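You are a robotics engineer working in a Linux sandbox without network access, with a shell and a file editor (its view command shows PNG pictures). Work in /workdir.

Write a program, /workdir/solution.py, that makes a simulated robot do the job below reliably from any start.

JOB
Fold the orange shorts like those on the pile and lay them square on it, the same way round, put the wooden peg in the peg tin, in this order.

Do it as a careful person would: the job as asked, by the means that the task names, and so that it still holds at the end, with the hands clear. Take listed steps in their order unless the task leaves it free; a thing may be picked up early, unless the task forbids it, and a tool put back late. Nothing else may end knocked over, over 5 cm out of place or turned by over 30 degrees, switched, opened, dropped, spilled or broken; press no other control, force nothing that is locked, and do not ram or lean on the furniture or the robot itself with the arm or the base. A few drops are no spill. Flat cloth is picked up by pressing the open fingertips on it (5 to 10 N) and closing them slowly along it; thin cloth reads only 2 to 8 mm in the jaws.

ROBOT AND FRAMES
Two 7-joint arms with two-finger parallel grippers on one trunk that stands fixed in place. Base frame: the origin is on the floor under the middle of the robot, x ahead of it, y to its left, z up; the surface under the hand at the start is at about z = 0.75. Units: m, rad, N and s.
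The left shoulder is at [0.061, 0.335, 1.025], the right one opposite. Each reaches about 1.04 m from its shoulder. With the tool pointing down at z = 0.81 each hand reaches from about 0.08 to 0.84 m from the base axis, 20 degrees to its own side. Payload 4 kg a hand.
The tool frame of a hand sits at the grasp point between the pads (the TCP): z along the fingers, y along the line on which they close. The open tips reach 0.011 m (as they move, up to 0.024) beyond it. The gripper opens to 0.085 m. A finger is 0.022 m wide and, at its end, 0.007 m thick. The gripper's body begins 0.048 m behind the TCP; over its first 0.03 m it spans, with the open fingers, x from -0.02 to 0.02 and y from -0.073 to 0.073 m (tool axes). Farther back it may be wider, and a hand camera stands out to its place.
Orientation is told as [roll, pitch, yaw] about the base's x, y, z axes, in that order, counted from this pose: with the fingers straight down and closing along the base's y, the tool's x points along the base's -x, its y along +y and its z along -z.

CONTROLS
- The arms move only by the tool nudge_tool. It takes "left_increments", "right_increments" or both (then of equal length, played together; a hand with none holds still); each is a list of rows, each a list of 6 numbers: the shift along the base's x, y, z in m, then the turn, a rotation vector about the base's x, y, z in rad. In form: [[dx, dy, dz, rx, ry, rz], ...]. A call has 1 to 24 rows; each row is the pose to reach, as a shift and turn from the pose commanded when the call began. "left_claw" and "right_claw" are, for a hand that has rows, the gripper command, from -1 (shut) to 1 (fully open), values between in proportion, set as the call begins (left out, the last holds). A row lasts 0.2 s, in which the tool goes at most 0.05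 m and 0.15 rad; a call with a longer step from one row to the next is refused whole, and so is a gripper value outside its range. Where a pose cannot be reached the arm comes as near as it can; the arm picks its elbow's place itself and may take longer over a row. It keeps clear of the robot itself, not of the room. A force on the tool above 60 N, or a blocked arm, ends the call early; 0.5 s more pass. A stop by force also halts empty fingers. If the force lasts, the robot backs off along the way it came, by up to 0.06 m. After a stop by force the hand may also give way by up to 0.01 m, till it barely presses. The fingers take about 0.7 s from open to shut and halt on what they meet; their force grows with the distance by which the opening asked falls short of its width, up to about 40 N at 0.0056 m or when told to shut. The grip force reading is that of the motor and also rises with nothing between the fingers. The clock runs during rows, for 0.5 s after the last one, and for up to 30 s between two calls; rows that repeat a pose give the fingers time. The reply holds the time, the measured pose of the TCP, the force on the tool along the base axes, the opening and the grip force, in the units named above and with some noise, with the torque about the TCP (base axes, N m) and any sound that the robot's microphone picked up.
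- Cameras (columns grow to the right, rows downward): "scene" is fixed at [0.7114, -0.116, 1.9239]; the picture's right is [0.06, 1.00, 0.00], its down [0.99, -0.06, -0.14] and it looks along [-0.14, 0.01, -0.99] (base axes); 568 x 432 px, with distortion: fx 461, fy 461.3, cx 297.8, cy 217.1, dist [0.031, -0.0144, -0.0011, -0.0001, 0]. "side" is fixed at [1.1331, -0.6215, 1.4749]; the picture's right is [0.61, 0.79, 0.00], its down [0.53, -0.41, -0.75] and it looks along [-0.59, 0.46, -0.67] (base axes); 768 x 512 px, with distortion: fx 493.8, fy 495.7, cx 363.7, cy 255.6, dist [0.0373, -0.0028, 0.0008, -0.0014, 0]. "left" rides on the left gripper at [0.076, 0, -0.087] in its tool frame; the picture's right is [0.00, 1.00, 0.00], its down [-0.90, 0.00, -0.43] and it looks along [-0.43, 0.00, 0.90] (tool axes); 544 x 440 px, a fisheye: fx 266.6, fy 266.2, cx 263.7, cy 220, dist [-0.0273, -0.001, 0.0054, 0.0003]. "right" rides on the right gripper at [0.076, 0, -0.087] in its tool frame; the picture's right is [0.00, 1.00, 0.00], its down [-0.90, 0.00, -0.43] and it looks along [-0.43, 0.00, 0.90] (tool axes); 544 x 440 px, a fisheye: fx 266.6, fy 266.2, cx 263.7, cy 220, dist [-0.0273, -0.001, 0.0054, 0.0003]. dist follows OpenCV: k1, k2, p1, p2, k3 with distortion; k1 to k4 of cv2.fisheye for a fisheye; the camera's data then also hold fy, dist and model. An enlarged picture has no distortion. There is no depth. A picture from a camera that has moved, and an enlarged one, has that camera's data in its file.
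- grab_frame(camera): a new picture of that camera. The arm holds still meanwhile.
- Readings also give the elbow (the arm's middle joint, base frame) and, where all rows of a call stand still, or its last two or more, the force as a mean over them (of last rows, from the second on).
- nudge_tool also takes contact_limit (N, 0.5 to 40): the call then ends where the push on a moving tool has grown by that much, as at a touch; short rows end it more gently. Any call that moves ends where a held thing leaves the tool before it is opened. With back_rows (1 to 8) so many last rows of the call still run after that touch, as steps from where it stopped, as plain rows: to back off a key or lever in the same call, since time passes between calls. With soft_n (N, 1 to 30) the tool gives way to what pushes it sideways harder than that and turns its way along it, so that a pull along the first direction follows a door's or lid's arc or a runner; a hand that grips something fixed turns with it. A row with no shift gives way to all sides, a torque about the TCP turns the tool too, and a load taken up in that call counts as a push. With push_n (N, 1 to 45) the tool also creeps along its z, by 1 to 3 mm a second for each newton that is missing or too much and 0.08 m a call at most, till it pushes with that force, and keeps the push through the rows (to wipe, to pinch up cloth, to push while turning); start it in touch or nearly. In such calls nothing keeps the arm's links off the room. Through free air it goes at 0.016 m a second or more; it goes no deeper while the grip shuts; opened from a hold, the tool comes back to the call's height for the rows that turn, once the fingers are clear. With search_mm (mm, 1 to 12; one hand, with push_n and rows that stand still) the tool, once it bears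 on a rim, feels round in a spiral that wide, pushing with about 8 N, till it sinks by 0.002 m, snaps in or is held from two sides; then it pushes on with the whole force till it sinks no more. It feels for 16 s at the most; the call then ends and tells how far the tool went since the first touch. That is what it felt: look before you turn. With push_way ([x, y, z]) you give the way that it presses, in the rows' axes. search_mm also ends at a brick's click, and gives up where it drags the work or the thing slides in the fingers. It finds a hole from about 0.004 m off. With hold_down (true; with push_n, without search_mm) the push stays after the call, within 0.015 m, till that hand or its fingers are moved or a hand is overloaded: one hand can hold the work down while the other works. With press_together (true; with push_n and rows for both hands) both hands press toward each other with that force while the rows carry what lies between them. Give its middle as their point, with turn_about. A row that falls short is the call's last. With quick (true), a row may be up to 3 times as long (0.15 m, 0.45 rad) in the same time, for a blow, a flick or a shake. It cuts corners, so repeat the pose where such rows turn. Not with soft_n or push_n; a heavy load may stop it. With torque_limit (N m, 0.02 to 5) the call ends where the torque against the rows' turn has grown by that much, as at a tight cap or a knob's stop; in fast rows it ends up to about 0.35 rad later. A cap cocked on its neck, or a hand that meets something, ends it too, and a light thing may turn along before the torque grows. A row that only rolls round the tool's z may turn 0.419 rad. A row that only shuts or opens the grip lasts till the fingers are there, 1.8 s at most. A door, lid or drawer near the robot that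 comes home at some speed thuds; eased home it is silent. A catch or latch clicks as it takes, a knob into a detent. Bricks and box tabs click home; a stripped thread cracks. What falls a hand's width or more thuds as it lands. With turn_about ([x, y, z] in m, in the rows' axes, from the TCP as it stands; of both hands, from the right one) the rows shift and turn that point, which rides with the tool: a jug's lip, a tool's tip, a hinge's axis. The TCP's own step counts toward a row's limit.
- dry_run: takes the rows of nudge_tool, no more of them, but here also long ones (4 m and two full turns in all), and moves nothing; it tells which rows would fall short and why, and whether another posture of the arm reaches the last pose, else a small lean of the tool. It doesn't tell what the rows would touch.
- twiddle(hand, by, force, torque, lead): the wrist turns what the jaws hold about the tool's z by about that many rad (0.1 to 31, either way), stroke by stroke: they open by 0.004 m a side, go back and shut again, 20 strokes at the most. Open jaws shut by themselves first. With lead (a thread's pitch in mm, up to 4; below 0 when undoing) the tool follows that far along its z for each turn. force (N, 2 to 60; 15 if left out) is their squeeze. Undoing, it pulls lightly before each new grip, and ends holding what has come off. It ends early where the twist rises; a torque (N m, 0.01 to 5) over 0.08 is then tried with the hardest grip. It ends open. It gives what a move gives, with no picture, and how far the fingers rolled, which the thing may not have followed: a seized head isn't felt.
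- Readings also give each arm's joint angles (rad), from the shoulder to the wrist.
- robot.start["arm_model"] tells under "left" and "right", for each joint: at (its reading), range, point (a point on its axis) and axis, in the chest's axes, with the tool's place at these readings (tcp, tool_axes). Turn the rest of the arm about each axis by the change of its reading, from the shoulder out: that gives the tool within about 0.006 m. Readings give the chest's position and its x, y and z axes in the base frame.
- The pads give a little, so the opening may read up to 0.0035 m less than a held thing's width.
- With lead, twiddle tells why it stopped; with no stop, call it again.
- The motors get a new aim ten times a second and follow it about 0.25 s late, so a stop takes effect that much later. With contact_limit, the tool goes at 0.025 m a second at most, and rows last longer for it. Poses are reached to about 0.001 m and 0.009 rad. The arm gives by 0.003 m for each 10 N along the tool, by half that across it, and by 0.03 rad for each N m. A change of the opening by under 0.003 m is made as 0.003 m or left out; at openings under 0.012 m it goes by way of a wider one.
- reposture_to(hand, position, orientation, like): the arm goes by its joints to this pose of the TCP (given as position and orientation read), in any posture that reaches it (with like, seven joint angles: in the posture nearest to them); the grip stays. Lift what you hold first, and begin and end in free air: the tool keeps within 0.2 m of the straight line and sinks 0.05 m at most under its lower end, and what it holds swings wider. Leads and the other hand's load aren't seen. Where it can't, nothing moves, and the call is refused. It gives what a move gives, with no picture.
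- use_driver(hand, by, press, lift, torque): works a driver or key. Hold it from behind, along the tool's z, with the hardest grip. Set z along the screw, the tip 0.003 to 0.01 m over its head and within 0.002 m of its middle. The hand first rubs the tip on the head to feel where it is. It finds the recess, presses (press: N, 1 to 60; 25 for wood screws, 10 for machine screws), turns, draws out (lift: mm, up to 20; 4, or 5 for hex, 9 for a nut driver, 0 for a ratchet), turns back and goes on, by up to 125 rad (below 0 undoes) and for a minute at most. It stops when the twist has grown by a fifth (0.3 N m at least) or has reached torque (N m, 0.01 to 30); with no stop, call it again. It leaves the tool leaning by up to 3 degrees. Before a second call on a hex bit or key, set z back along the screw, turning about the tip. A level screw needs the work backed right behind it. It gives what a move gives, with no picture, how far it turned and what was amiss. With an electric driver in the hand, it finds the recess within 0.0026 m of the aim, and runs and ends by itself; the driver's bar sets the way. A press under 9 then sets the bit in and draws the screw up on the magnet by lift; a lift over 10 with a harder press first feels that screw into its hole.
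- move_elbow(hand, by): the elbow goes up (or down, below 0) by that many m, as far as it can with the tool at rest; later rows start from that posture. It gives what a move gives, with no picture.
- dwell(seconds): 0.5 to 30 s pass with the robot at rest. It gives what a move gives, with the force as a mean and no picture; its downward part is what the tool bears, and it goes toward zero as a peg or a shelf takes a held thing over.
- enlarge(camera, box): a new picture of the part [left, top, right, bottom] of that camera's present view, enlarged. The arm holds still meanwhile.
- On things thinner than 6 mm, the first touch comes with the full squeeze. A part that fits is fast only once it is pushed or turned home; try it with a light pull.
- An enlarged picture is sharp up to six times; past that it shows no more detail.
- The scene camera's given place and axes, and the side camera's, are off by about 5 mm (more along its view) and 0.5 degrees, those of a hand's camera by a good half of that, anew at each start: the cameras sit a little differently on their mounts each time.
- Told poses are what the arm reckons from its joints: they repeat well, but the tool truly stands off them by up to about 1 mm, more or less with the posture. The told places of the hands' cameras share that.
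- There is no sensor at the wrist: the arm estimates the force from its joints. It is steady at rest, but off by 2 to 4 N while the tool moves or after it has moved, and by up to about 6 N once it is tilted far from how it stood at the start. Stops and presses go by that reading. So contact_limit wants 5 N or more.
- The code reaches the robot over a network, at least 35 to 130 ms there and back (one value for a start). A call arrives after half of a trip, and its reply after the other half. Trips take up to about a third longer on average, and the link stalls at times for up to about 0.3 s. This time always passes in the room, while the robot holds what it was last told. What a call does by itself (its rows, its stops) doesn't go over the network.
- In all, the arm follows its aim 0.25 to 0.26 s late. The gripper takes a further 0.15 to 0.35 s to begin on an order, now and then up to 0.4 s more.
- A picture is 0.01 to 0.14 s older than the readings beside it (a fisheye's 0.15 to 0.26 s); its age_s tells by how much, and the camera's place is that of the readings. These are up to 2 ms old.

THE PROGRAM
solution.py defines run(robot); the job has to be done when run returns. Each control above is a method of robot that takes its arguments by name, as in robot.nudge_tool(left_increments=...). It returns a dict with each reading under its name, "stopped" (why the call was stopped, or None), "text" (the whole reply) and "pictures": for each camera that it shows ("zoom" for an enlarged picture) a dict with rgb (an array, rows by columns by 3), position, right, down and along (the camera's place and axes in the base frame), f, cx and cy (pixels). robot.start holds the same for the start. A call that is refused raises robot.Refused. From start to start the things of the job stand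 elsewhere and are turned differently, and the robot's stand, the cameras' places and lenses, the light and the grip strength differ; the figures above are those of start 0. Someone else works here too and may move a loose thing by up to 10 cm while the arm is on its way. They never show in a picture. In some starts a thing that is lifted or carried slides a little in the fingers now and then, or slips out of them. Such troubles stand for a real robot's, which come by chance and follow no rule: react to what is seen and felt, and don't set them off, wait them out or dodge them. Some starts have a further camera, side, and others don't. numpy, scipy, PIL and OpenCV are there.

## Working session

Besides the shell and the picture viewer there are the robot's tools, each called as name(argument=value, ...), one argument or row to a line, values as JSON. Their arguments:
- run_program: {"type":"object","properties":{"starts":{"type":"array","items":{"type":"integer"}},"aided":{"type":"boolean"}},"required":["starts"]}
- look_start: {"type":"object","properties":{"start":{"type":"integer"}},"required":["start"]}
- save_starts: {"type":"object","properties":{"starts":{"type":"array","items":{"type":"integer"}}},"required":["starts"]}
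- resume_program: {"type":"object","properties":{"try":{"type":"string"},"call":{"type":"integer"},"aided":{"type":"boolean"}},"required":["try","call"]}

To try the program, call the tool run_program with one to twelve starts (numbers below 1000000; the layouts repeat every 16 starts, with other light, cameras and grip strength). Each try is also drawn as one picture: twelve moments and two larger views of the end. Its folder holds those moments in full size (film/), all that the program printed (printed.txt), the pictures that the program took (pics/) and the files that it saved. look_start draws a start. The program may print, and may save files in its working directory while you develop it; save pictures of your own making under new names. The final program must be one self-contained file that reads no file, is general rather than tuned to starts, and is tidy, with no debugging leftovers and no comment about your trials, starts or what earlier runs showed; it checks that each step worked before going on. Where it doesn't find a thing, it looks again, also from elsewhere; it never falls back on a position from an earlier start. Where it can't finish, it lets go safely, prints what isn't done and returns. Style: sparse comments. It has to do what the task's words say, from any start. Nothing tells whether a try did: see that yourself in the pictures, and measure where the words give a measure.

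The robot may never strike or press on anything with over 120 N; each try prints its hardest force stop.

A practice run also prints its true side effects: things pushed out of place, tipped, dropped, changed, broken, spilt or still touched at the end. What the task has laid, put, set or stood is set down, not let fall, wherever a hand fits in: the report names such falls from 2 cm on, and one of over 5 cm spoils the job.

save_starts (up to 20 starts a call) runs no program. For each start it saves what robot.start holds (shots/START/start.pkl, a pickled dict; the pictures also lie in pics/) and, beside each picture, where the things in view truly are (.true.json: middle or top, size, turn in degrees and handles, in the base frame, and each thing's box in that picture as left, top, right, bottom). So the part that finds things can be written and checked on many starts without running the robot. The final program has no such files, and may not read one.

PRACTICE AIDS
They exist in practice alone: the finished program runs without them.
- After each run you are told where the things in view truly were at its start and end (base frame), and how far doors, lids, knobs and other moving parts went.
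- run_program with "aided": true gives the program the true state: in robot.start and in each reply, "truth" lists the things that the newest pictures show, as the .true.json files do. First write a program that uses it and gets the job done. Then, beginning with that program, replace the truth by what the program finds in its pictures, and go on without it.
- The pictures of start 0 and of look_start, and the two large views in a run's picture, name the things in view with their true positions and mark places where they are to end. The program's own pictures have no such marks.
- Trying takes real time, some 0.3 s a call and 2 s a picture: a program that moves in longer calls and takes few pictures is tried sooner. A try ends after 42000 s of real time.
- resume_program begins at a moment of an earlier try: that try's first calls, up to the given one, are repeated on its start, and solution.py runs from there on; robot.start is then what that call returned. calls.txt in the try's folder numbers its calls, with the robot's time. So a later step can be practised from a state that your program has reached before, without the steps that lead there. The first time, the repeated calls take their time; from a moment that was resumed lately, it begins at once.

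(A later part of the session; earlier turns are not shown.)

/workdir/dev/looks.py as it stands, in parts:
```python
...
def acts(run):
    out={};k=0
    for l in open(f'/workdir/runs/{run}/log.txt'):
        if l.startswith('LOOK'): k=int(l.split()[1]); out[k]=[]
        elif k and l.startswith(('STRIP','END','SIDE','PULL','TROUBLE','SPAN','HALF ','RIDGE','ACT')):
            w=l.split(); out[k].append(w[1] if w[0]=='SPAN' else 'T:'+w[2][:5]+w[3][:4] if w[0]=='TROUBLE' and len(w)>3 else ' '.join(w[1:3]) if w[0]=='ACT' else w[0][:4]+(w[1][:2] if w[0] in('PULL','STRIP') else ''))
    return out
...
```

```bash
cd /workdir && python3 - <<'E'
f='dev/looks.py'; s=open(f).read()
s=s.replace("elif k and l.startswith(('STRIP','END','SIDE','PULL','TROUBLE','SPAN','HALF ','RIDGE','ACT')):","elif k and l.startswith(('TROUBLE','SPAN','ACT')):")
open(f,'w').write(s)
E
python3 dev/looks.py 145 14 1 14 015_start{12,13,14,15,16,17} ; cp /tmp/s.png /tmp/s1.png; python3 dev/looks.py 145 14 1 14 015_start{18,19,20,21,22,23}; cp /tmp/s.png /tmp/s2.png; grep -h TROUBLE runs/015_*/log.txt | cut -c1-150 | sort | uniq -c | sort -rn; grep -E "MATCH|ALIGN" runs/015_*/log.txt | cut -c1-130
```

```text
     11 TROUBLE the cloth is not in the fingers
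      1 TROUBLE stopped in row 9 (right hand): the held thing left the tool; the commanded pose is now the measured one
      1 TROUBLE stopped in row 11 (right hand): the held thing left the tool; the commanded pose is now the measured one
      1 TROUBLE stopped in row 1 (right hand): the held thing left the tool; the commanded pose is now the measured one
runs/015_start12/log.txt:MATCH 0.94 rival 0.62 [ 0 -1]
runs/015_start12/log.txt:MATCH 0.90 rival 0.45 [ 3 -3]
runs/015_start12/log.txt:ALIGN {'left': array([5.14913108e-04, 5.63488661e-05]), 'right': array([0.00130292, 0.0017712 ])}
runs/015_start13/log.txt:MATCH 0.98 rival 0.73 [ 2 -3]
runs/015_start13/log.txt:MATCH 0.88 rival 0.43 [ 8 -5]
runs/015_start13/log.txt:ALIGN {'left': array([0.00150609, 0.00110628]), 'right': array([0.00212005, 0.0044069 ])}
runs/015_start14/log.txt:MATCH 0.97 rival 0.77 [ 4 -7]
runs/015_start14/log.txt:MATCH 0.77 rival 0.34 [-3  6]
runs/015_start14/log.txt:ALIGN {'left': array([0.00373393, 0.00188097]), 'right': array([-0.00289547, -0.00192436])}
runs/015_start15/log.txt:MATCH 0.98 rival 0.74 [2 9]
runs/015_start15/log.txt:MATCH 0.92 rival 0.42 [ -1 -10]
runs/015_start15/log.txt:ALIGN {'left': array([-0.00475872,  0.0004418 ]), 'right': array([0.00519629, 0.0004131 ])}
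runs/015_start16/log.txt:MATCH 0.97 rival 0.75 [10  6]
runs/015_start16/log.txt:MATCH 0.89 rival 0.41 [ 0 -1]
runs/015_start16/log.txt:ALIGN {'left': array([-0.00356744,  0.00488415]), 'right': array([5.10322968e-04, 9.31007414e-05])}
runs/015_start17/log.txt:MATCH 0.98 rival 0.79 [ 4 -6]
runs/015_start17/log.txt:MATCH 0.84 rival 0.49 [1 0]
runs/015_start17/log.txt:ALIGN {'left': array([0.00337511, 0.00161562]), 'right': array([6.33482630e-05, 5.14747505e-04])}
runs/015_start18/log.txt:MATCH 0.96 rival 0.72 [-9 -2]
runs/015_start18/log.txt:MATCH 0.83 rival 0.41 [-2 -1]
runs/015_start18/log.txt:ALIGN {'left': array([ 0.00086557, -0.00470185]), 'right': array([ 0.0006475 , -0.00096373])}
runs/015_start19/log.txt:MATCH 0.98 rival 0.81 [-3 -4]
runs/015_start19/log.txt:MATCH 0.85 rival 0.46 [ 0 -9]
runs/015_start19/log.txt:ALIGN {'left': array([ 0.00153298, -0.00209482]), 'right': array([ 0.00463896, -0.0005073 ])}
runs/015_start20/log.txt:MATCH 0.98 rival 0.78 [1 3]
runs/015_start20/log.txt:MATCH 0.91 rival 0.45 [ 0 -5]
runs/015_start20/log.txt:ALIGN {'left': array([-0.00143924,  0.00078944]), 'right': array([ 0.00256825, -0.0003791 ])}
runs/015_start21/log.txt:MATCH 0.98 rival 0.80 [-13   5]
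runs/015_start21/log.txt:MATCH 0.77 rival 0.38 [2 6]
runs/015_start21/log.txt:ALIGN {'left': array([-0.0047498 , -0.00545285]), 'right': array([-0.00299453,  0.00133279])}
runs/015_start22/log.txt:MATCH 0.97 rival 0.68 [ 6 -1]
runs/015_start22/log.txt:MATCH 0.84 rival 0.36 [ 1 -2]
runs/015_start22/log.txt:ALIGN {'left': array([0.00012199, 0.00315053]), 'right': array([0.00094522, 0.00067512])}
runs/015_start23/log.txt:MATCH 0.92 rival 0.74 [-4 -1]
runs/015_start23/log.txt:MATCH 0.92 rival 0.49 [ 1 -4]
runs/015_start23/log.txt:ALIGN {'left': array([-4.20383809e-05, -2.13963383e-03]), 'right': array([0.00212073, 0.00027819])}
```

View /tmp/s1.png

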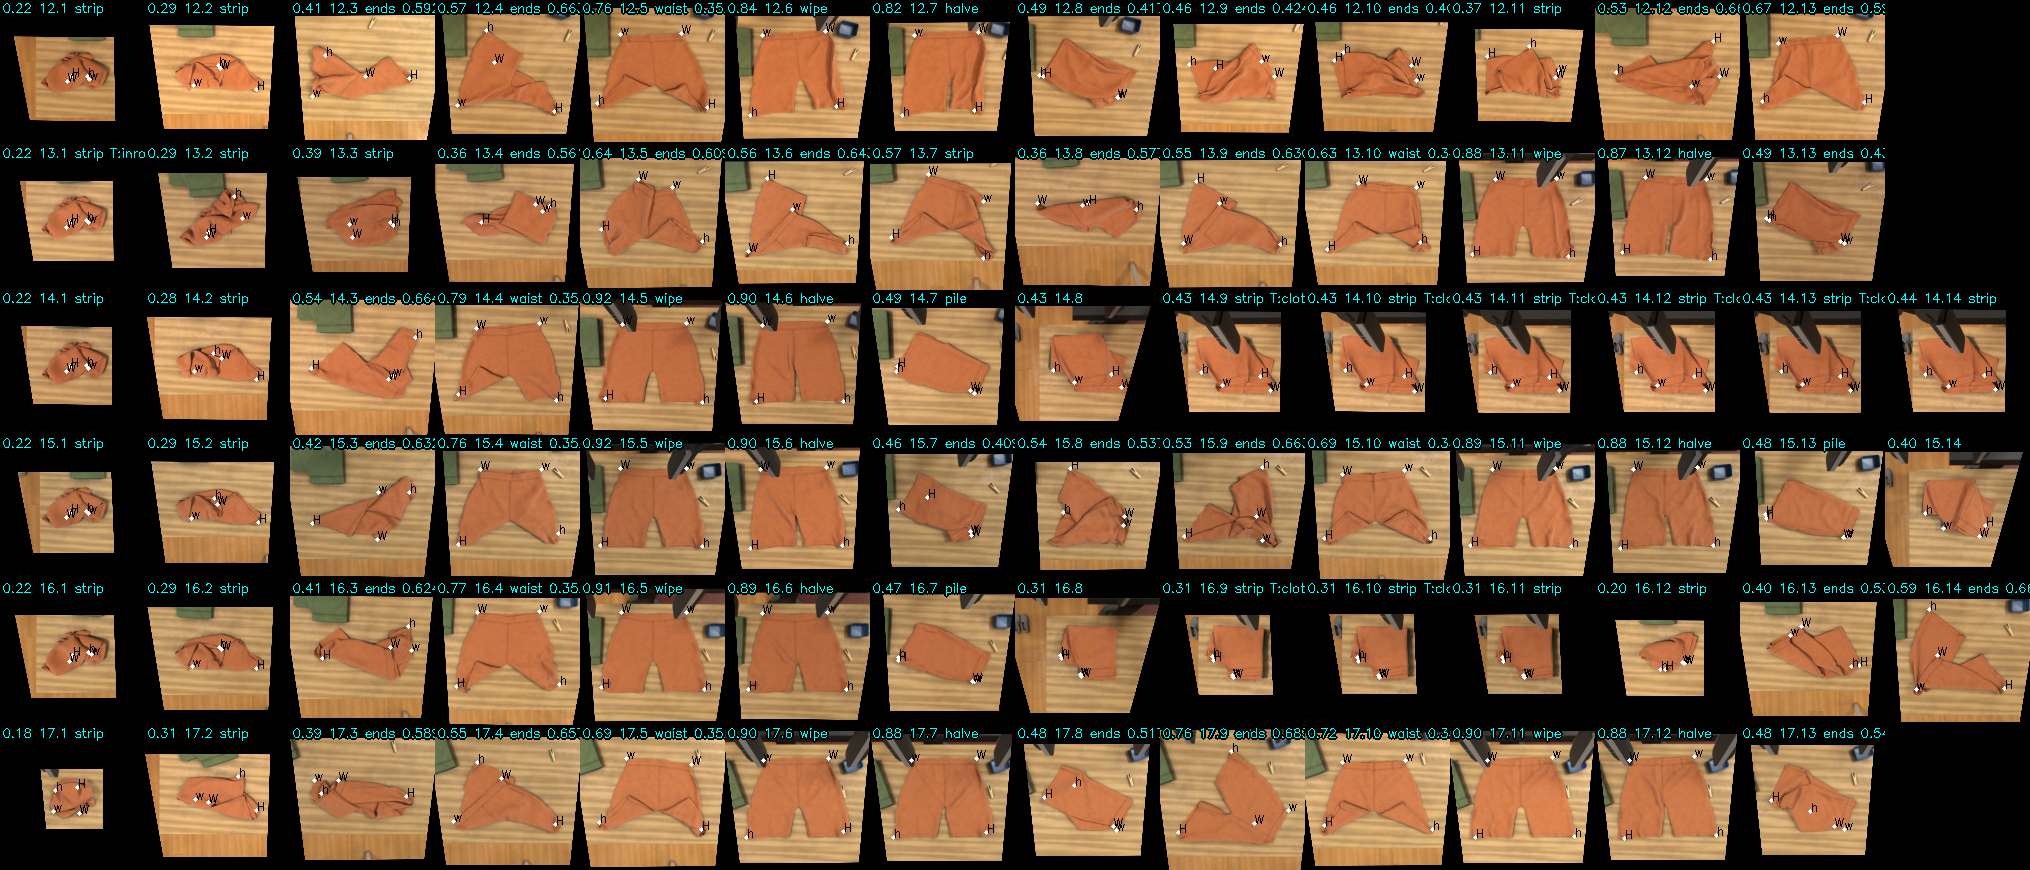

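View /tmp/s2.png

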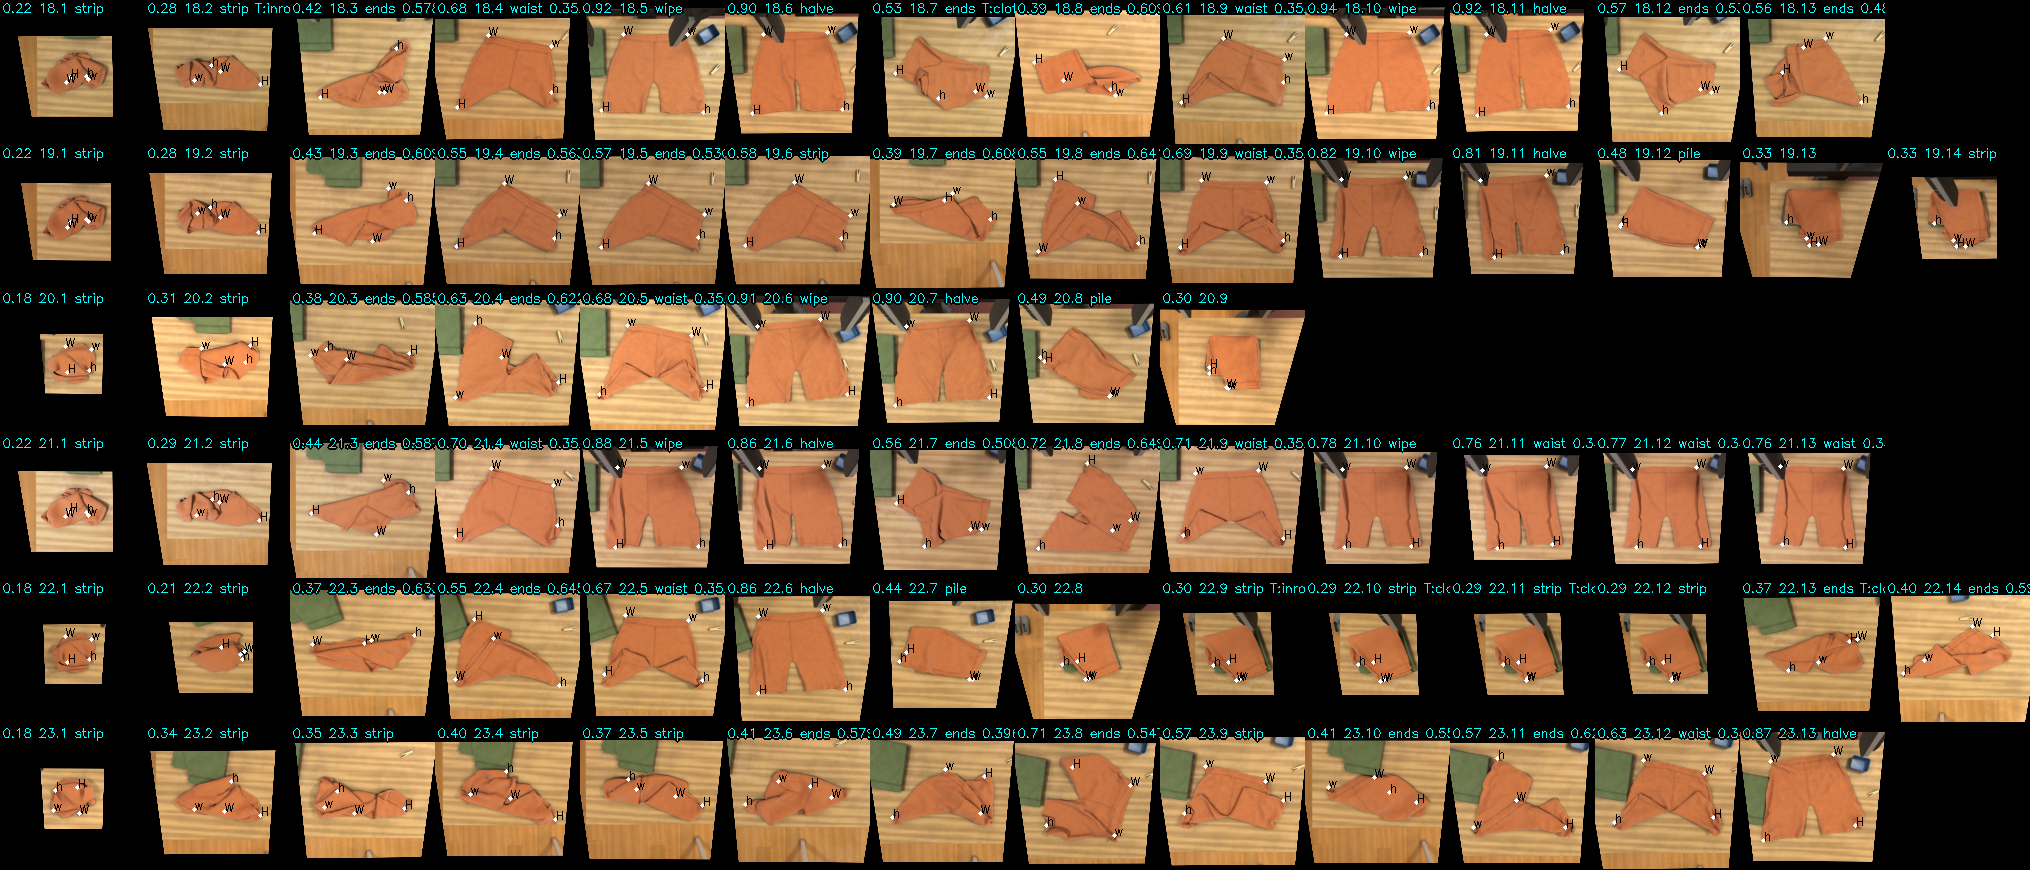

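```bash
cd /workdir && ls dev dev/parts runs | head -120 && wc -l dev/parts/*.py solution.py
```

```text
dev:
__pycache__
base.py
big.py
build.py
crop.py
dry.py
fake.py
fake2.py
kin.py
looks.py
parts
parts_009
parts_012
sheet.py
sol.py
solution_009.py
t1.py
t10.py
t11.py
t12.py
t13.py
t14.py
t15.py
t16.py
t17.py
t2.py
t3.py
t4.py
t5.py
t6.py
t7.py
t8.py
t9.py
zo.py

dev/parts:
a_geom.py
b_see.py
c_rig.py
d_job.py
x_dev.py

runs:
002_start9
003_start0
004_start0
005_start6
006_start2
006_start4
006_start9
007_start0
007_start1
007_start10
007_start13
007_start14
007_start3
007_start4
007_start7
008_start1
008_start10
008_start11
008_start5
008_start6
008_start7
008_start8
008_start9
009_start0
009_start1
009_start10
009_start11
009_start13
009_start2
009_start3
009_start4
009_start6
009_start7
009_start8
009_start9
010_start4
011_start11
012_start0
012_start1
012_start10
012_start11
012_start2
012_start3
012_start4
012_start5
012_start6
012_start7
012_start8
012_start9
013_start0
013_start2
013_start6
013_start9
014_start1
014_start11
014_start12
014_start2
014_start6
014_start7
015_start12
015_start13
015_start14
015_start15
015_start16
015_start17
015_start18
015_start19
015_start20
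015_start21
015_start22
015_start23
   234 dev/parts/a_geom.py
   283 dev/parts/b_see.py
   129 dev/parts/c_rig.py
   599 dev/parts/d_job.py
     7 dev/parts/x_dev.py
  1252 solution.py
  2504 total
```

```bash
cd /workdir && cat dev/parts/d_job.py
```

```text
class Job:
    def __init__(self, robot):
        self.rig = Rig(robot)
        self.pile = self.tin = self.peg = None
        self.site = self.half_site = None
        self.moves, self.left_at, self.missed = ["none"], [], []
        self.shots = 0  #D
        self.variant = VARIANT(robot)  #D

    # Looking

    def look_at_cloth(self):
        rig = self.rig
        for y in 0.4 * self.site[1] + np.array([0, -0.25, 0.25]):
            poses = {h: pose((0.53, y + 0.14 * SIDE[h]), 1.26, PI, (0.27, 0)) for h in HANDS}
            rig.go(poses, gaps=dict.fromkeys(HANDS, 0.085))
            if self.unwind():
                rig.go(poses)
            wide = [rig.zoom(h) for h in HANDS]
            views = [p.flat() for p in wide]
            if agreed(views, is_orange).sum() * RES ** 2 > 0.01:
                break
        self.follow_tin(wide[0])
        rough = Cloth(views)
        pictures = [rig.zoom(h, rough.rim[::5], 0.04) for h in HANDS]
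        cloth = Cloth([p.flat(z=TABLE + 0.003) for p in pictures], grow(rough.mask, 16))
        self.shots += 1  #D
        t = self.rig.truth  #D
        log("LOOK %d area %.3f" % (self.shots, cloth.area), t and ([np.round(c, 3).tolist() for c in t["own_corners"]], t["neck"], t["lies_open"], t["top_z"]))  #D
        pickle.dump(dict(mask=np.packbits(cloth.mask), truth=t, pics=[vars(p) for p in pictures], site=self.site, pile=self.pile, tin=self.tin, peg=self.peg, moves=self.moves, left_at=self.left_at, half_site=self.half_site, off=rig.camera_off), open("look%02d.pkl" % self.shots, "wb"))  #D
        return cloth

    def viewpoints(self, h, near, height):
        """Takes the hand to places to look from: first over the thing's last place, then over the table at large."""
        spots = [] if near is None else [(np.asarray(near)[:2], height)]
        spots += [(np.array([x, y * SIDE[h]]), 0.55) for x, y in ((0.47, 0.35), (0.72, 0.35), (0.6, 0.0), (0.42, 0.5))]
        for spot, z in spots:
            self.rig.go({h: over(spot, z), OTHER[h]: parked(OTHER[h])}, gaps=dict.fromkeys(HANDS, 0.085))
            yield spot

    def find_pile(self):
        near = None if self.pile is None else place(self.pile, FOLDED).mean(0)
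        for spot in self.viewpoints("right", near, 0.5):
            picture = self.rig.zoom("right", spot, 0.26, PILE_TOP) if spot is near else self.rig.zoom("right")
            green = solid(agreed([picture.flat(z=PILE_TOP)], is_green) & (GRID[..., 0] > 0.24))
            if green.sum() * RES ** 2 < 0.03:
                continue
            found, misfit = fit_shape(green, FOLDED)
            log("PILE", found.round(3), round(misfit, 2))  #D
            if misfit < 0.35:
                self.pile = found
                self.pile_dist = distance(paint(place(found, FOLDED))) - 0.008
                return
        raise Trouble("the pile is not in view")

    def find_tin(self):
        for spot in self.viewpoints("left", self.tin, 0.35):
            found = tin_in(self.rig.zoom("left"))
            if found is not None:
                picture = self.rig.zoom("left", found[:2], 0.09)
                found = tin_in(picture, patch(found, 0.09, 0.001))
            if found is not None:
                log("TIN", found.round(3))  #D
                self.tin = found
                return picture
        raise Trouble("the tin is not in view")

    def find_peg(self):
        for spot in self.viewpoints("left", self.peg, 0.4):
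            close = self.peg is not None and norm(spot - self.peg[:2]) < 1e-6
            spots = [spot] if close else [spot + [0.05, dy] for dy in (-0.1, 0.1)]
            found = [f for p in spots for f in peg_shapes(self.rig.zoom("left", p, 0.18), p, 0.18)]
            if found:
                self.peg = np.hstack(max(found, key=lambda f: f[0])[1:])
                log("PEG", self.peg.round(3), [round(f[0]) for f in found])  #D
                return
        raise Trouble("the peg is not in view")

    def follow_tin(self, picture):
        found = tin_in(picture)
        if found is not None and (self.tin is None or norm(found[:2] - self.tin[:2]) > 0.03):
            log("TIN MOVED", found.round(3))  #D
            self.tin = found
            self.choose_sites()

    def survey(self):
        self.park()
        self.find_pile()
        for find in (self.find_peg, self.find_tin):
            try:
                find()
            except Trouble:
                continue
        marks = dict(left=(0.5, 0.3) if self.peg is None else self.peg[:2], right=place(self.pile, [0.22, -0.1]))
        self.rig.align_cameras({h: np.array([np.clip(p[0], 0.5, 0.62), p[1]]) for h, p in marks.items()})
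        self.choose_sites()

    def crowding(self, poses, shape, weights):
        """How badly the shape, at each of the poses, crowds the pile, the tin and the peg."""
        area = paint(shape + [0.5, 0])
        inner = GRID[::10, ::10][area[::10, ::10]] - [0.5, 0]
        pts = placed(poses, np.vstack([along(shape, 0.03, closed=True), inner]))
        cost = weights[0] * lacking(sample(self.pile_dist, pts).min(1), 0.025)
        for thing, outline, margin, weight in ((self.tin, TIN, 0.04, weights[1]), (self.peg, PEG, 0.025, weights[2])):
            if thing is not None:
                cost += weight * lacking(sample(distance(paint(place(thing, outline))), pts).min(1), margin)
        return cost + 8 * lacking(pts[..., 0].min(1), 0.31) + 8 * lacking(0.94, pts[..., 0].max(1))

    def choose_sites(self):
        """Where to spread the shorts, waistband near, and where to lay them halved, waistband to the left."""
        def grid(xs, ys, angles):
            return np.array([(x, y, a) for x in np.arange(*xs, 0.015) for y in np.arange(*ys, 0.015)
                             for a in np.radians(np.arange(*angles, 5))])

        def reach(poses, p, h):
            return np.linalg.norm(placed(poses, np.array([p]))[:, 0] - SHOULDER[h][:2], axis=1)

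        poses = grid((0.31, 0.48), (-0.15, 0.2), (-20, 11))
        far = reach(poses, (0.43, 0), "right")
        cost = self.crowding(poses, WHOLE, (0.5, 6, 0.1)) + 0.01 * poses[:, 2] ** 2
        cost += 0.1 * lacking(0.74, far) + 5 * lacking(0.85, far)
        self.site = poses[np.argmin(cost)]
        log("SITE", self.site.round(3), "cost %.5f" % cost.min())  #D
        poses = grid((0.42, 0.86), (0.05, 0.55), (-140, -84))
        far = reach(poses, (CROSS_FOLD, 0.25), "right")
        cost = self.crowding(poses, HALF, (2, 6, 1)) + 0.002 * (poses[:, 2] + 2.1) ** 2
        cost += 0.3 * lacking(0.7, far) + 2 * lacking(0.8, far) + 2 * lacking(0.95, reach(poses, (0.02, 0.38), "left"))
        xs = placed(poses, np.array([[0.4, 0.4], [0.44, 0.05]]))[..., 0]
        cost += 2 * lacking(0.96, xs[:, 0]) + 0.05 * lacking(xs[:, 1], 0.42)
        self.half_site = poses[np.argmin(cost)]
        log("SITE2", self.half_site.round(3), "cost %.5f" % cost.min())  #D

    # Taking and leaving cloth

    def park(self):
        for h in HANDS:
            self.rig.repose(h, parked(h))

    def unwind(self):
        """Brings an arm whose shoulder has wound itself round back to its usual posture."""
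        wound = [h for h in HANDS if np.abs(self.rig.last[h + "_joint angles"])[[0, 2]].max() > 1.5]
        for h in wound:
            self.rig.repose(h, parked(h))
        return wound

    def floor(self, p):
        """The height that the fingertips must stay above to open at p."""
        by_tin = self.tin is not None and norm(p[:2] - self.tin[:2]) < 0.085
        return PILE_TOP - 0.008 if by_tin or sample(self.pile_dist, p[None, :2])[0] < 0.035 else TABLE

    def grip_on(self, h, tip, cloth, closing=None, end=None, gap=0.045):
        """The best (cost, pose) to pinch at a tip, the fingers closing about along closing; end is (place, turn) ahead."""
        want = heading(tip.inward) if closing is None else heading(closing) - PI / 2
        middle = natural_yaw(h, tip.p)
        options = []
        for yaw in middle + wrap(want + np.radians(np.arange(0, 360, 15)) - middle):
            cost = (0.2 if closing is None else 0.6) * abs(wrap(2 * (yaw - want))) / 2 + 0.08 * abs(yaw - middle)
            if end is not None:
                cost += 0.8 * max(abs(yaw + end[1] - natural_yaw(h, end[0])) - 2.0, 0)
            if abs(yaw - middle) < 2.2:
                options.append((cost, yaw))
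        spots = patch(tip.p, 0.07, 0.002).reshape(-1, 2)
        spots = spots[np.argsort(np.linalg.norm(spots - tip.p, axis=1))]
        for p in self.missed:
            spots = spots[np.linalg.norm(spots - p, axis=1) > 0.02]
        best = None
        for cost, yaw in sorted(options):
            if best and cost >= best[0]:
                break
            fingers = np.outer([1, -1], way(yaw + PI / 2)) * (gap / 2 + 0.003)
            on_cloth = sample(cloth.dist, spots[:, None] + fingers).max(1) < -0.007
            beside = sample(self.pile_dist, spots[:, None] + 1.4 * fingers)
            level = (beside.max(1) < -0.015) | (beside.min(1) > 0.012)
            if not (on_cloth & level).any():
                continue
            k = np.argmax(on_cloth & level)
            q = least_lean(h, spots[k], PILE_TOP if beside[k].max() < 0 else TABLE, yaw, gap)
            if q is not None:
                cost += norm(q[4:]) + 10 * max(norm(spots[k] - tip.p) - 0.04, 0)
                best = (cost, q) if best is None or cost < best[0] else best
        return best

    def pair(self, left, right, cloth, closing=None, gap=0.045):
        turn = -wrap(heading(left.p - right.p) - PI / 2)
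        grips = {h: self.grip_on(h, t, cloth, closing, ((0.6, 0.2 * SIDE[h]), turn), gap) for h, t in zip(HANDS, (left, right))}
        if None in grips.values() or abs(turn) > 1.9:
            return None
        grips = {h: g[1] for h, g in grips.items()}
        log("PAIR gap %.3f" % arm_gap(grips), left.p.round(2), right.p.round(2), *[g.round(3) for g in grips.values()])  #D
        return grips if arm_gap(grips) > 0.15 else None

    def press(self, grips, gaps, clear):
        """Sets the fingertips on the cloth, feeling for it from clear above."""
        rig = self.rig
        ways = {h: [parked(h)] * 3 for h in HANDS}
        for h, q in grips.items():
            start = rig.place(h)
            ways[h] = [pose(start + 0.6 * (q[:3] - start), max(start[2] - 0.2, 0.98), q[3], q[4:]),
                       raised(q, clear + 0.06), raised(q, clear)]
        rig.go(ways, gaps=gaps)
        rig.go({h: raised(q, -0.001) for h, q in grips.items()}, contact_limit=6)
        rig.play({h: [rig.pose(h)] for h in grips}, push_n=6)

    def pinch(self, grips, gaps, clear=0.04):
        """Presses the open fingertips on the cloth and shuts them."""
        rig = self.rig
        self.missed += [q[:2] for q in grips.values()]
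        self.press(grips, gaps, clear)
        rig.stay(dict.fromkeys(grips, 0.0), rows=2, push_n=6)
        log("HELD", *["%.1f" % (1000 * rig.width(h)) for h in grips])  #D
        self.check_held(grips)
        if len(grips) == 2:
            self.twist = {h: grips[h][3] - self.bar()[3] for h in HANDS}

    def check_held(self, hands, least=0.001):
        if any(self.rig.width(h) < least for h in hands):
            raise Trouble("the cloth is not in the fingers")

    def release(self, hands, brush=(0, 0), gap=0.04):
        rig = self.rig
        self.left_at = [rig.place(h)[:2] for h in hands]
        rig.stay(dict.fromkeys(hands, gap))
        ways = {}
        for h in hands:
            q = shifted(rig.pose(h), np.asarray(brush))
            back = np.r_[frame(q)[:, 2], 0, 0, 0]
            ways[h] = [q, q - 0.03 * back, raised(q, 0.06) - 0.05 * back]
        rig.go(ways, speed=0.03)

    def let_go(self):
        """Lays whatever the hands still hold on the free part of the table, opens them and draws them back."""
        rig = self.rig
        holding = [h for h in HANDS if 0.001 < rig.width(h) < 0.02 and rig.place(h)[2] > 0.88]
        for attempt in range(3):
            try:
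                if attempt == 0 and len(holding) == 1:
                    h = OTHER[holding[0]]
                    rig.go({h: [raised(rig.pose(h), 0.03), parked(h)]}, gaps={h: 0.04})
                    self.lay_strip(holding[0])
                elif attempt < 2 and holding:
                    rig.go({h: pose((0.74, self.site[1] + 0.12 * SIDE[h]), 0.85, rig.pose(h)[3]) for h in HANDS})
                    self.release(HANDS)
                    self.left_at = []
                else:
                    rig.stay(dict.fromkeys(HANDS, 0.04))
                holding = []
                rig.go({h: raised(rig.pose(h), max(1.0 - rig.place(h)[2], 0)) for h in HANDS})
                return self.park()
            except Trouble:
                continue

    def bar(self):
        """The line between the hands: middle, direction, length."""
        left, right = self.rig.place("left"), self.rig.place("right")
        return np.r_[(left + right) / 2, PI / 2 + wrap(heading(left - right) - PI / 2), norm(left - right)]

    def carry(self, bars, splay=0.0, **options):
        """Takes the line between the hands through the bars, the tools turning with it; a sixth figure leans them back."""
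        now = np.r_[self.bar(), 0]
        ways = {h: [] for h in HANDS}
        for goal in bars:
            goal = np.r_[goal, 0][:6]
            steps = 1 + int(abs(goal[3] - now[3]) / 0.4)
            for b in np.linspace(now, goal, steps + 1)[1:]:
                for h in HANDS:
                    out = b[:2] + SIDE[h] * b[4] / 2 * way(b[3]) - SHOULDER[h][:2]
                    b[:2] -= unit(out) * max(norm(out) - np.sqrt(1.0 - (b[2] - 1.025) ** 2), 0)
                for h in HANDS:
                    p = b[:2] + SIDE[h] * b[4] / 2 * way(b[3])
                    middle = natural_yaw(h, p)
                    yaw = np.clip(b[3] + self.twist[h], middle - 2.45, middle + 2.45)
                    ways[h].append(pose(p, b[2], yaw, b[5] * way(b[3] - PI / 2) - SIDE[h] * splay * way(b[3])))
            now = goal
        self.rig.go(ways, **options)
        self.check_held(HANDS)

    def stretch(self, most):
        """Draws the hands apart until the cloth is taut; gives their distance."""
        rig = self.rig
        line = rig.place("left") - rig.place("right")
        step = unit(line[:2]) * max(most - norm(line), 0.002) / 2
        taut = rig.go({h: shifted(rig.pose(h), SIDE[h] * step) for h in HANDS}, speed=0.02, contact_limit=5)
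        self.check_held(HANDS)
        log("SPAN %.3f from %.3f" % (self.bar()[4], norm(line)), taut)  #D
        return self.bar()[4] - 0.012 * taut

    def lay(self, end, angle, span, hang, drag, inward=True, floor=TABLE, lean=0.0, height=0.04, splay=0.0):
        """Lets the cloth, which hangs by (most, least), touch down and draws it out till the held edge is at end."""
        back = way(angle - PI / 2) * (1 if inward else -1)

        def bar(d, z, lean=0.0):
            return np.r_[end + d * back, floor + z, angle, span, lean]
< truncated lines 295-300 >
... height + 0.035, lean), bar(0, height, lean)], splay)

    # Spreading

    def lift_span(self, cloth, z, span):
        now = self.bar()
        first = now[:2] + 0.7 * (cloth.middle - now[:2])
        self.carry([[min(first[0], 0.72), 0.8 * first[1], 1.1, (now[3] + PI / 2) / 2, min(now[4], span)],
                    [0.68, self.site[1], z, PI / 2, span]])

    def lay_strip(self, h):
        """Hangs the shorts from one hand and lays them out in a strip across the far part of the table."""
        rig, s = self.rig, SIDE[h]
        pile = place(self.pile, FOLDED)
        x = float(np.clip(pile[:, 0].max() + 0.14, 0.8, 0.85))
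        y = max(0.48 * s, pile[:, 1].min() + 0.03)
        top, q = np.array([0.52, y - 0.52 * s]), rig.pose(h)
        rig.go({h: [pose(q[:2] + 0.3 * (top - q[:2]), max(q[2], 1.15), q[3]), pose(top, 1.47, natural_yaw(h, top))]}, rest=2)
        self.check_held([h])
        way_down = (((x - 0.02, y - 0.58 * s), 1.3), ((x, y - 0.36 * s), 1.15), ((x, y), 0.8))
        rig.go({h: [pose(p, z, natural_yaw(h, p)) for p, z in way_down]})
        self.release([h])

    def lay_by_ends(self, grips, cloth):
        """Hangs the shorts from two far corners and lays them out toward the far edge."""
        self.pinch(grips, dict.fromkeys(HANDS, 0.045))
        span = min(self.bar()[4], 0.64)
        if self.variant["slack"]:  #D
            self.lift_span(cloth, 1.4, 0.35)  #D
            self.carry([[0.68, self.site[1], 1.33, PI / 2, span]])  #D
        else:  #D
            self.lift_span(cloth, 1.33, span)
        taut = self.stretch(0.7)
        span = taut - np.interp(taut, (0.5, 0.62), (0.01, 0.075))
        drag = np.clip(0.48 - self.site[0], 0.02, 0.08)
        self.lay(np.array([0.9, self.site[1]]), PI / 2, span, (0.43, 0.41), drag, inward=False)
        self.release(HANDS)

    def lay_by_waist(self, cloth, lie):
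        """Hangs the shorts from the ends of the waistband and lays them out, waistband near."""
        u, v = way(lie[2]), way(lie[2] + PI / 2)
        corners = [cloth.corner(place(lie, WAIST * [1, s]), unit(s * v - u)) for s in (1, -1)]
        grips = self.pair(*corners, cloth, u, 0.04)
        if not grips:
            return False
        self.begin("waist")
        self.pinch(grips, dict.fromkeys(HANDS, 0.04))
        span = min(self.bar()[4] + 0.02, 0.352)
        log("SPAN %.3f from %.3f" % (span, self.bar()[4]))  #D
        self.lift_span(cloth, 1.3, span)
        end = place(self.site, [0.025, 0])
        floor = max(self.floor(p) for p in place(self.site, [[0.03, 0.17], [0.03, -0.17]]))
        self.lay(end, self.site[2] + PI / 2, span, (0.455, 0.43), np.clip(0.47 - end[0], 0.03, 0.1), lean=0.2,
                 height=floor - TABLE + 0.045)
        self.release(HANDS)
        return True

    def spread(self, cloth):
        """Takes the shorts by what hung lowest: with the corner opposite if that is far enough off, else alone."""
        opposite = {t: max(cloth.tips, key=lambda o: norm(o.p - t.p)) for t in cloth.tips}
        rank, lowest, enough = {t: t.cover for t in cloth.tips}, cloth.tips, 0.6
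        if self.left_at and cloth.tips:
            line = along(self.left_at * 2, 0.03)
            depth = {t: np.linalg.norm(line - t.p, axis=1).min() for t in cloth.tips}
            rank = {t: -2 * d for t, d in depth.items()}
            lowest = [t for t in sorted(cloth.tips, key=rank.get) if depth[t] > max(0.2, max(depth.values()) - 0.08)]
            enough = 0.42 if len(self.left_at) == 2 else 0.51 if self.repeated("strip", 3) else 0.57
        if not self.repeated("ends", 3):
            for t in lowest[:3]:
                if norm(opposite[t].p - t.p) > enough and self.take_ends(cloth, t, opposite[t]):
                    return
        options = []
        for t in sorted(cloth.tips, key=rank.get)[:4]:
            for h in HANDS:
                grip = self.grip_on(h, t, cloth)
                if grip:
                    options.append((rank[t] + 0.1 * grip[0], h, grip[1]))
        if not options:
            options = self.inner_grips(cloth)
        _, h, q = min(options, key=lambda o: o[0])
        self.begin("strip")
        log("  at", h, q.round(2))  #D
        self.pinch({h: q}, {h: 0.045}, clear=0.05)
        self.lay_strip(h)

    def inner_grips(self, cloth):
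        spots = GRID[cloth.dist < -0.03][::150]
        grips = [(h, self.grip_on(h, Tip(p, way(0), 1), cloth)) for h in HANDS
                 for p in sorted(spots, key=lambda p: norm(p - SHOULDER[h][:2]))[:4]]
        options = [(grip[0], h, grip[1]) for h, grip in grips if grip]
        if not options:
            raise Trouble("the shorts are out of reach")
        return options

    def take_ends(self, cloth, *ends):
        grips = self.pair(*sorted(ends, key=lambda t: -t.p[1]), cloth)
        if grips:
            self.begin("ends")
            self.lay_by_ends(grips, cloth)
        return bool(grips)

    # Folding

    def close_legs(self, lie, row):
        """Wipes one leg toward the other, so that the open fingers can span both inseams."""
        u, middle, width = row
        s = 1 if middle > 0 else -1
        start = place(lie, [u, middle + s * (width / 2 + 0.03)])
        shift = -s * (width - 0.022) * way(lie[2] + PI / 2)
        q = least_lean("right", start, TABLE, lie[2] + PI, 0.02)
        if q is None:
            return False
        self.begin("wipe")
        self.press({"right": q}, {"right": 0.02}, 0.015)
        self.rig.go({"right": shifted(self.rig.pose("right"), shift)}, speed=0.015, push_n=6)
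        self.rig.go({"right": raised(self.rig.pose("right"), 0.08)})
        return True

    def halve(self, cloth, lie, rows):
        """Lifts the open shorts along their middle, so that the halves hang together, and lays them down so."""
        rows = rows[(rows[:, 0] > 0.315) & (rows[:, 0] < min(rows[-1, 0] - 0.025, self.variant["u"]))]
        if not len(rows) or rows[-1, 2] > 0.135:
            return False
        narrow = rows[rows[:, 2] < 0.048]
        if not len(narrow) or narrow[-1, 0] < rows[-1, 0] - 0.03:
            if not self.repeated("wipe", 2) and self.close_legs(lie, rows[-1]):
                return True
        if not len(narrow):
            return False
        u, middle, width = narrow[-1]
        gaps = {"left": 0.04, "right": min(width + 0.04, 0.085)}
        spots = {"left": place(lie, [0.015, 0.008]), "right": place(lie, [u, middle])}
        while sample(cloth.dist, spots["left"] + np.outer([0.023, -0.023], way(lie[2] + PI / 2))).max() > -0.012:
            spots["left"] = spots["left"] + 0.003 * way(lie[2])
        grips = roomiest(spots, dict.fromkeys(HANDS, lie[2] + PI), TABLE, gaps)
        self.begin("halve")
        log("  at u %.3f v %.3f width %.3f" % (u, middle, width), "gap %.3f" % arm_gap(grips), *[g.round(2) for g in grips.values()])  #D
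        self.pinch(grips, gaps, clear=0.02)
        self.lay_half(local(lie, spots["left"])[0], u)
        return True

    def lay_half(self, waist, legs):
        """Lays down the halved shorts, which the hands hold at these distances from the waistband's edge."""
        now, site = self.bar(), self.half_site
        ends = place(site, [[waist, 0.008], [legs, 0.008 + 0.29 * max(legs - 0.275, 0)]])
        span = norm(ends[0] - ends[1])
        self.carry([np.r_[now[:2], 0.95, now[3], span], np.r_[now[:2], 1.1, now[3], span], np.r_[0.66, now[1], 1.12, 2.2, span]])
        self.snap()  #D
        self.lay(ends.mean(0), heading(ends[0] - ends[1]), span, (0.26, 0.18), 0.07, lean=0.5)
        self.release(HANDS, -0.04 * way(site[2] + PI / 2))

    def ridge_grips(self, lie, gap):
        """Poses to pinch the halved shorts at both ends of the cross fold, as far apart as the arms allow."""
        turn = wrap(self.pile[2] + PI - lie[2])
        spots, yaws = {}, {}
        for h, v in RIDGE.items():
            spots[h], end = place(lie, [CROSS_FOLD, v]), place(self.pile, [0, -v])
            yaws[h] = min((lie[2] + PI / 2 + k * PI for k in range(-2, 4)),
                          key=lambda a: max(abs(a - natural_yaw(h, spots[h])), abs(a + turn - natural_yaw(h, end))))
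        return roomiest(spots, yaws, TABLE + 0.004, dict.fromkeys(HANDS, gap))

    def lay_on_pile(self, lie):
        """Lifts the halved shorts by the line of the cross fold and lays them on the pile, waistband on top."""
        self.find_pile()
        self.unwind()
        grips = self.ridge_grips(lie, 0.05)
        self.begin("pile")
        log("  at", "gap %.3f" % arm_gap(grips), *[g.round(2) for g in grips.values()])  #D
        self.pinch(grips, dict.fromkeys(HANDS, 0.05), clear=0.02)
        now = self.bar()
        span = RIDGE["right"] - RIDGE["left"] + 0.003
        angle = self.pile[2] + PI / 2
        self.carry([np.r_[now[:2], 0.92, now[3], span], np.r_[now[:2], 1.1, (now[3] + angle) / 2, span]], 0.2, speed=0.035)
        self.snap()  #D
        end = place(self.pile, [0.008, -(RIDGE["left"] + RIDGE["right"]) / 2])
        self.lay(end, angle, span, (0.26, 0.18), 0.06, floor=PILE_TOP, lean=0.5, height=0.048, splay=0.2)
        self.snap()  #D
        self.release(HANDS, -0.04 * way(self.pile[2]))
        self.left_at = []

    def square_on_pile(self):
        middle = place(self.pile, FOLDED).mean(0)
        self.rig.go({"right": over(middle, 0.5), "left": parked("left")}, gaps=dict.fromkeys(HANDS, 0.085))
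        picture = self.rig.zoom("right", middle, 0.26, PILE_TOP)
        mask = solid(agreed([picture.flat(z=PILE_TOP + 0.01)], is_orange))
        if not mask.any():
            return False
        found, misfit = fit_shape(mask, FOLDED, self.pile[2] + np.array([-0.2, 0, 0.2]))
        short, out = strays(mask, place(self.pile, FOLDED))
        self.shots += 1  #D
        log("LOOK %d pile" % self.shots, np.r_[local(self.pile, found[:2]), found[2] - self.pile[2]].round(3), "misfit %.2f short %.3f out %.3f" % (misfit, short, out), self.rig.truth)  #D
        pickle.dump(dict(mask=np.packbits(mask), truth=self.rig.truth, pics=[vars(picture)], pile=self.pile), open("look%02d.pkl" % self.shots, "wb"))  #D
        self.snap()  #D
        return misfit < 0.3 and short < 0.025 and out < 0.02

    def snap(self):  #D
        self.rig.robot.grab_frame(camera="side" if "side" in self.rig.robot.start["pictures"] else "scene")  #D

    def begin(self, move):
        log("ACT", move)  #D
        self.moves.append(move)

    def repeated(self, move, times):
        return self.moves[-times:] == [move] * times

    def advance(self, cloth):
        """Makes the next move toward the folded shorts, by how they lie."""
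        if cloth.area < 0.135:
            lie, misfit = fit_shape(cloth.mask, HALF)
            log("HALF", lie.round(3), "misfit %.2f short %.3f out %.3f" % (misfit, *strays(cloth.mask, place(lie, HALF))), "off", local(self.half_site, lie[:2]).round(3))  #D
            if misfit < 0.33 and abs(wrap(lie[2] - self.half_site[2])) < 0.5:
                return self.lay_on_pile(lie)
        else:
            lie, misfit = min((cloth.waist(near) for near in (self.site, np.array([0.47, self.site[1], 0]))), key=lambda f: f[1])
            rows = cloth.between_legs(lie)
            crotch = len(rows) > 0 and 0.25 <= rows[0, 0] <= 0.34
            log("WAIST", lie.round(3), "misfit %.2f" % misfit, len(rows) and (rows[0].round(3), rows[-1].round(3)))  #D
            laid = self.moves[-1] in ("waist", "wipe")
            legs = len(rows) > 0 and rows[-1, 0] > 0.42 and (crotch or self.moves[-1] == "wipe")
            if laid and legs and misfit < 0.3 and cloth.area > 0.19 and self.halve(cloth, lie, rows):
                return
            if (crotch and misfit < 0.2 or laid and misfit < 0.35) and not self.repeated("waist", 3):
                if self.lay_by_waist(cloth, lie):
                    return
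            if misfit < 0.3 and self.moves[-1] == "ends" and not self.repeated("ends", 3):
                ends = [cloth.corner(p, unit(p - cloth.middle)) for p in self.left_at]
                if len(ends) == 2 and self.take_ends(cloth, *ends):
                    return
        self.spread(cloth)

    def fold_shorts(self):
        for _ in range(self.variant["looks"]):
            try:
                if self.site is None:
                    self.survey()
                self.advance(self.look_at_cloth())
                self.missed = []
                if self.moves[-1] == "pile" and self.square_on_pile():
                    return
            except Trouble as trouble:
                log("TROUBLE", trouble)  #D
                self.let_go()
        raise Trouble("they would not lie flat")

    # The peg

    def take_peg(self, peg, floor):
        rig = self.rig
        middle = natural_yaw("left", peg)
        grip = touching(peg[:2], TABLE, middle + wrap(2 * (peg[2] - middle)) / 2, 0, 0.036)
        rig.go({"left": [raised(grip, 0.1), raised(grip, floor - TABLE + 0.015)]}, gaps={"left": 0.036})
        if rig.go({"left": raised(grip, 0.003)}, contact_limit=6):
            rig.go({"left": raised(rig.pose("left"), 0.003)})
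        rig.stay({"left": 0.0})
        log("PEG HELD", rig.width("left"))  #D
        if not 0.007 < rig.width("left") < 0.026:
            raise Trouble("the peg is not in the fingers")
        return grip[2]

    def set_peg(self, z):
        rig = self.rig
        middle = natural_yaw("left", self.tin)
        drop = pose(self.tin, z + 0.004, middle + wrap(2 * (self.tin[2] - middle)) / 2)
        q = rig.pose("left")
        rig.go({"left": [raised(q, z + 0.048 - q[2]), raised(drop, 0.044)]}, speed=0.03)
        if rig.width("left") < 0.007:
            raise Trouble("the peg slipped out")
        rig.go({"left": drop}, contact_limit=5)
        rig.stay({"left": 0.028})
        rig.go({"left": raised(drop, 0.08)})

    def put_peg(self):
        rig = self.rig
        for _ in range(8):
            try:
                peg, inside = peg_in(self.find_tin(), self.tin)
                log("IN TIN", peg, inside)  #D
                if inside:
                    return
                if peg is None:
                    self.find_peg()
                self.set_peg(self.take_peg(self.peg, TABLE) if peg is None else self.take_peg(peg, PILE_TOP))
            except Trouble as trouble:
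                log("TROUBLE", trouble)  #D
                if 0.007 < rig.width("left") < 0.026:
                    rig.go({"left": raised(rig.pose("left"), TABLE + 0.02 - rig.place("left")[2])}, contact_limit=5)
                rig.stay({"left": 0.03})
                rig.go({"left": raised(rig.pose("left"), max(0.95 - rig.place("left")[2], 0))})
        raise Trouble("it would not go in")


def run(robot):
    job = Job(robot)
    steps = ((job.fold_shorts, "the shorts are not folded on the pile"), (job.put_peg, "the peg is not in the tin"))
    for step, lack in steps:
        try:
            step()
        except Trouble as trouble:
            print(f"Not done: {lack}: {trouble}.")
            job.let_go()
```

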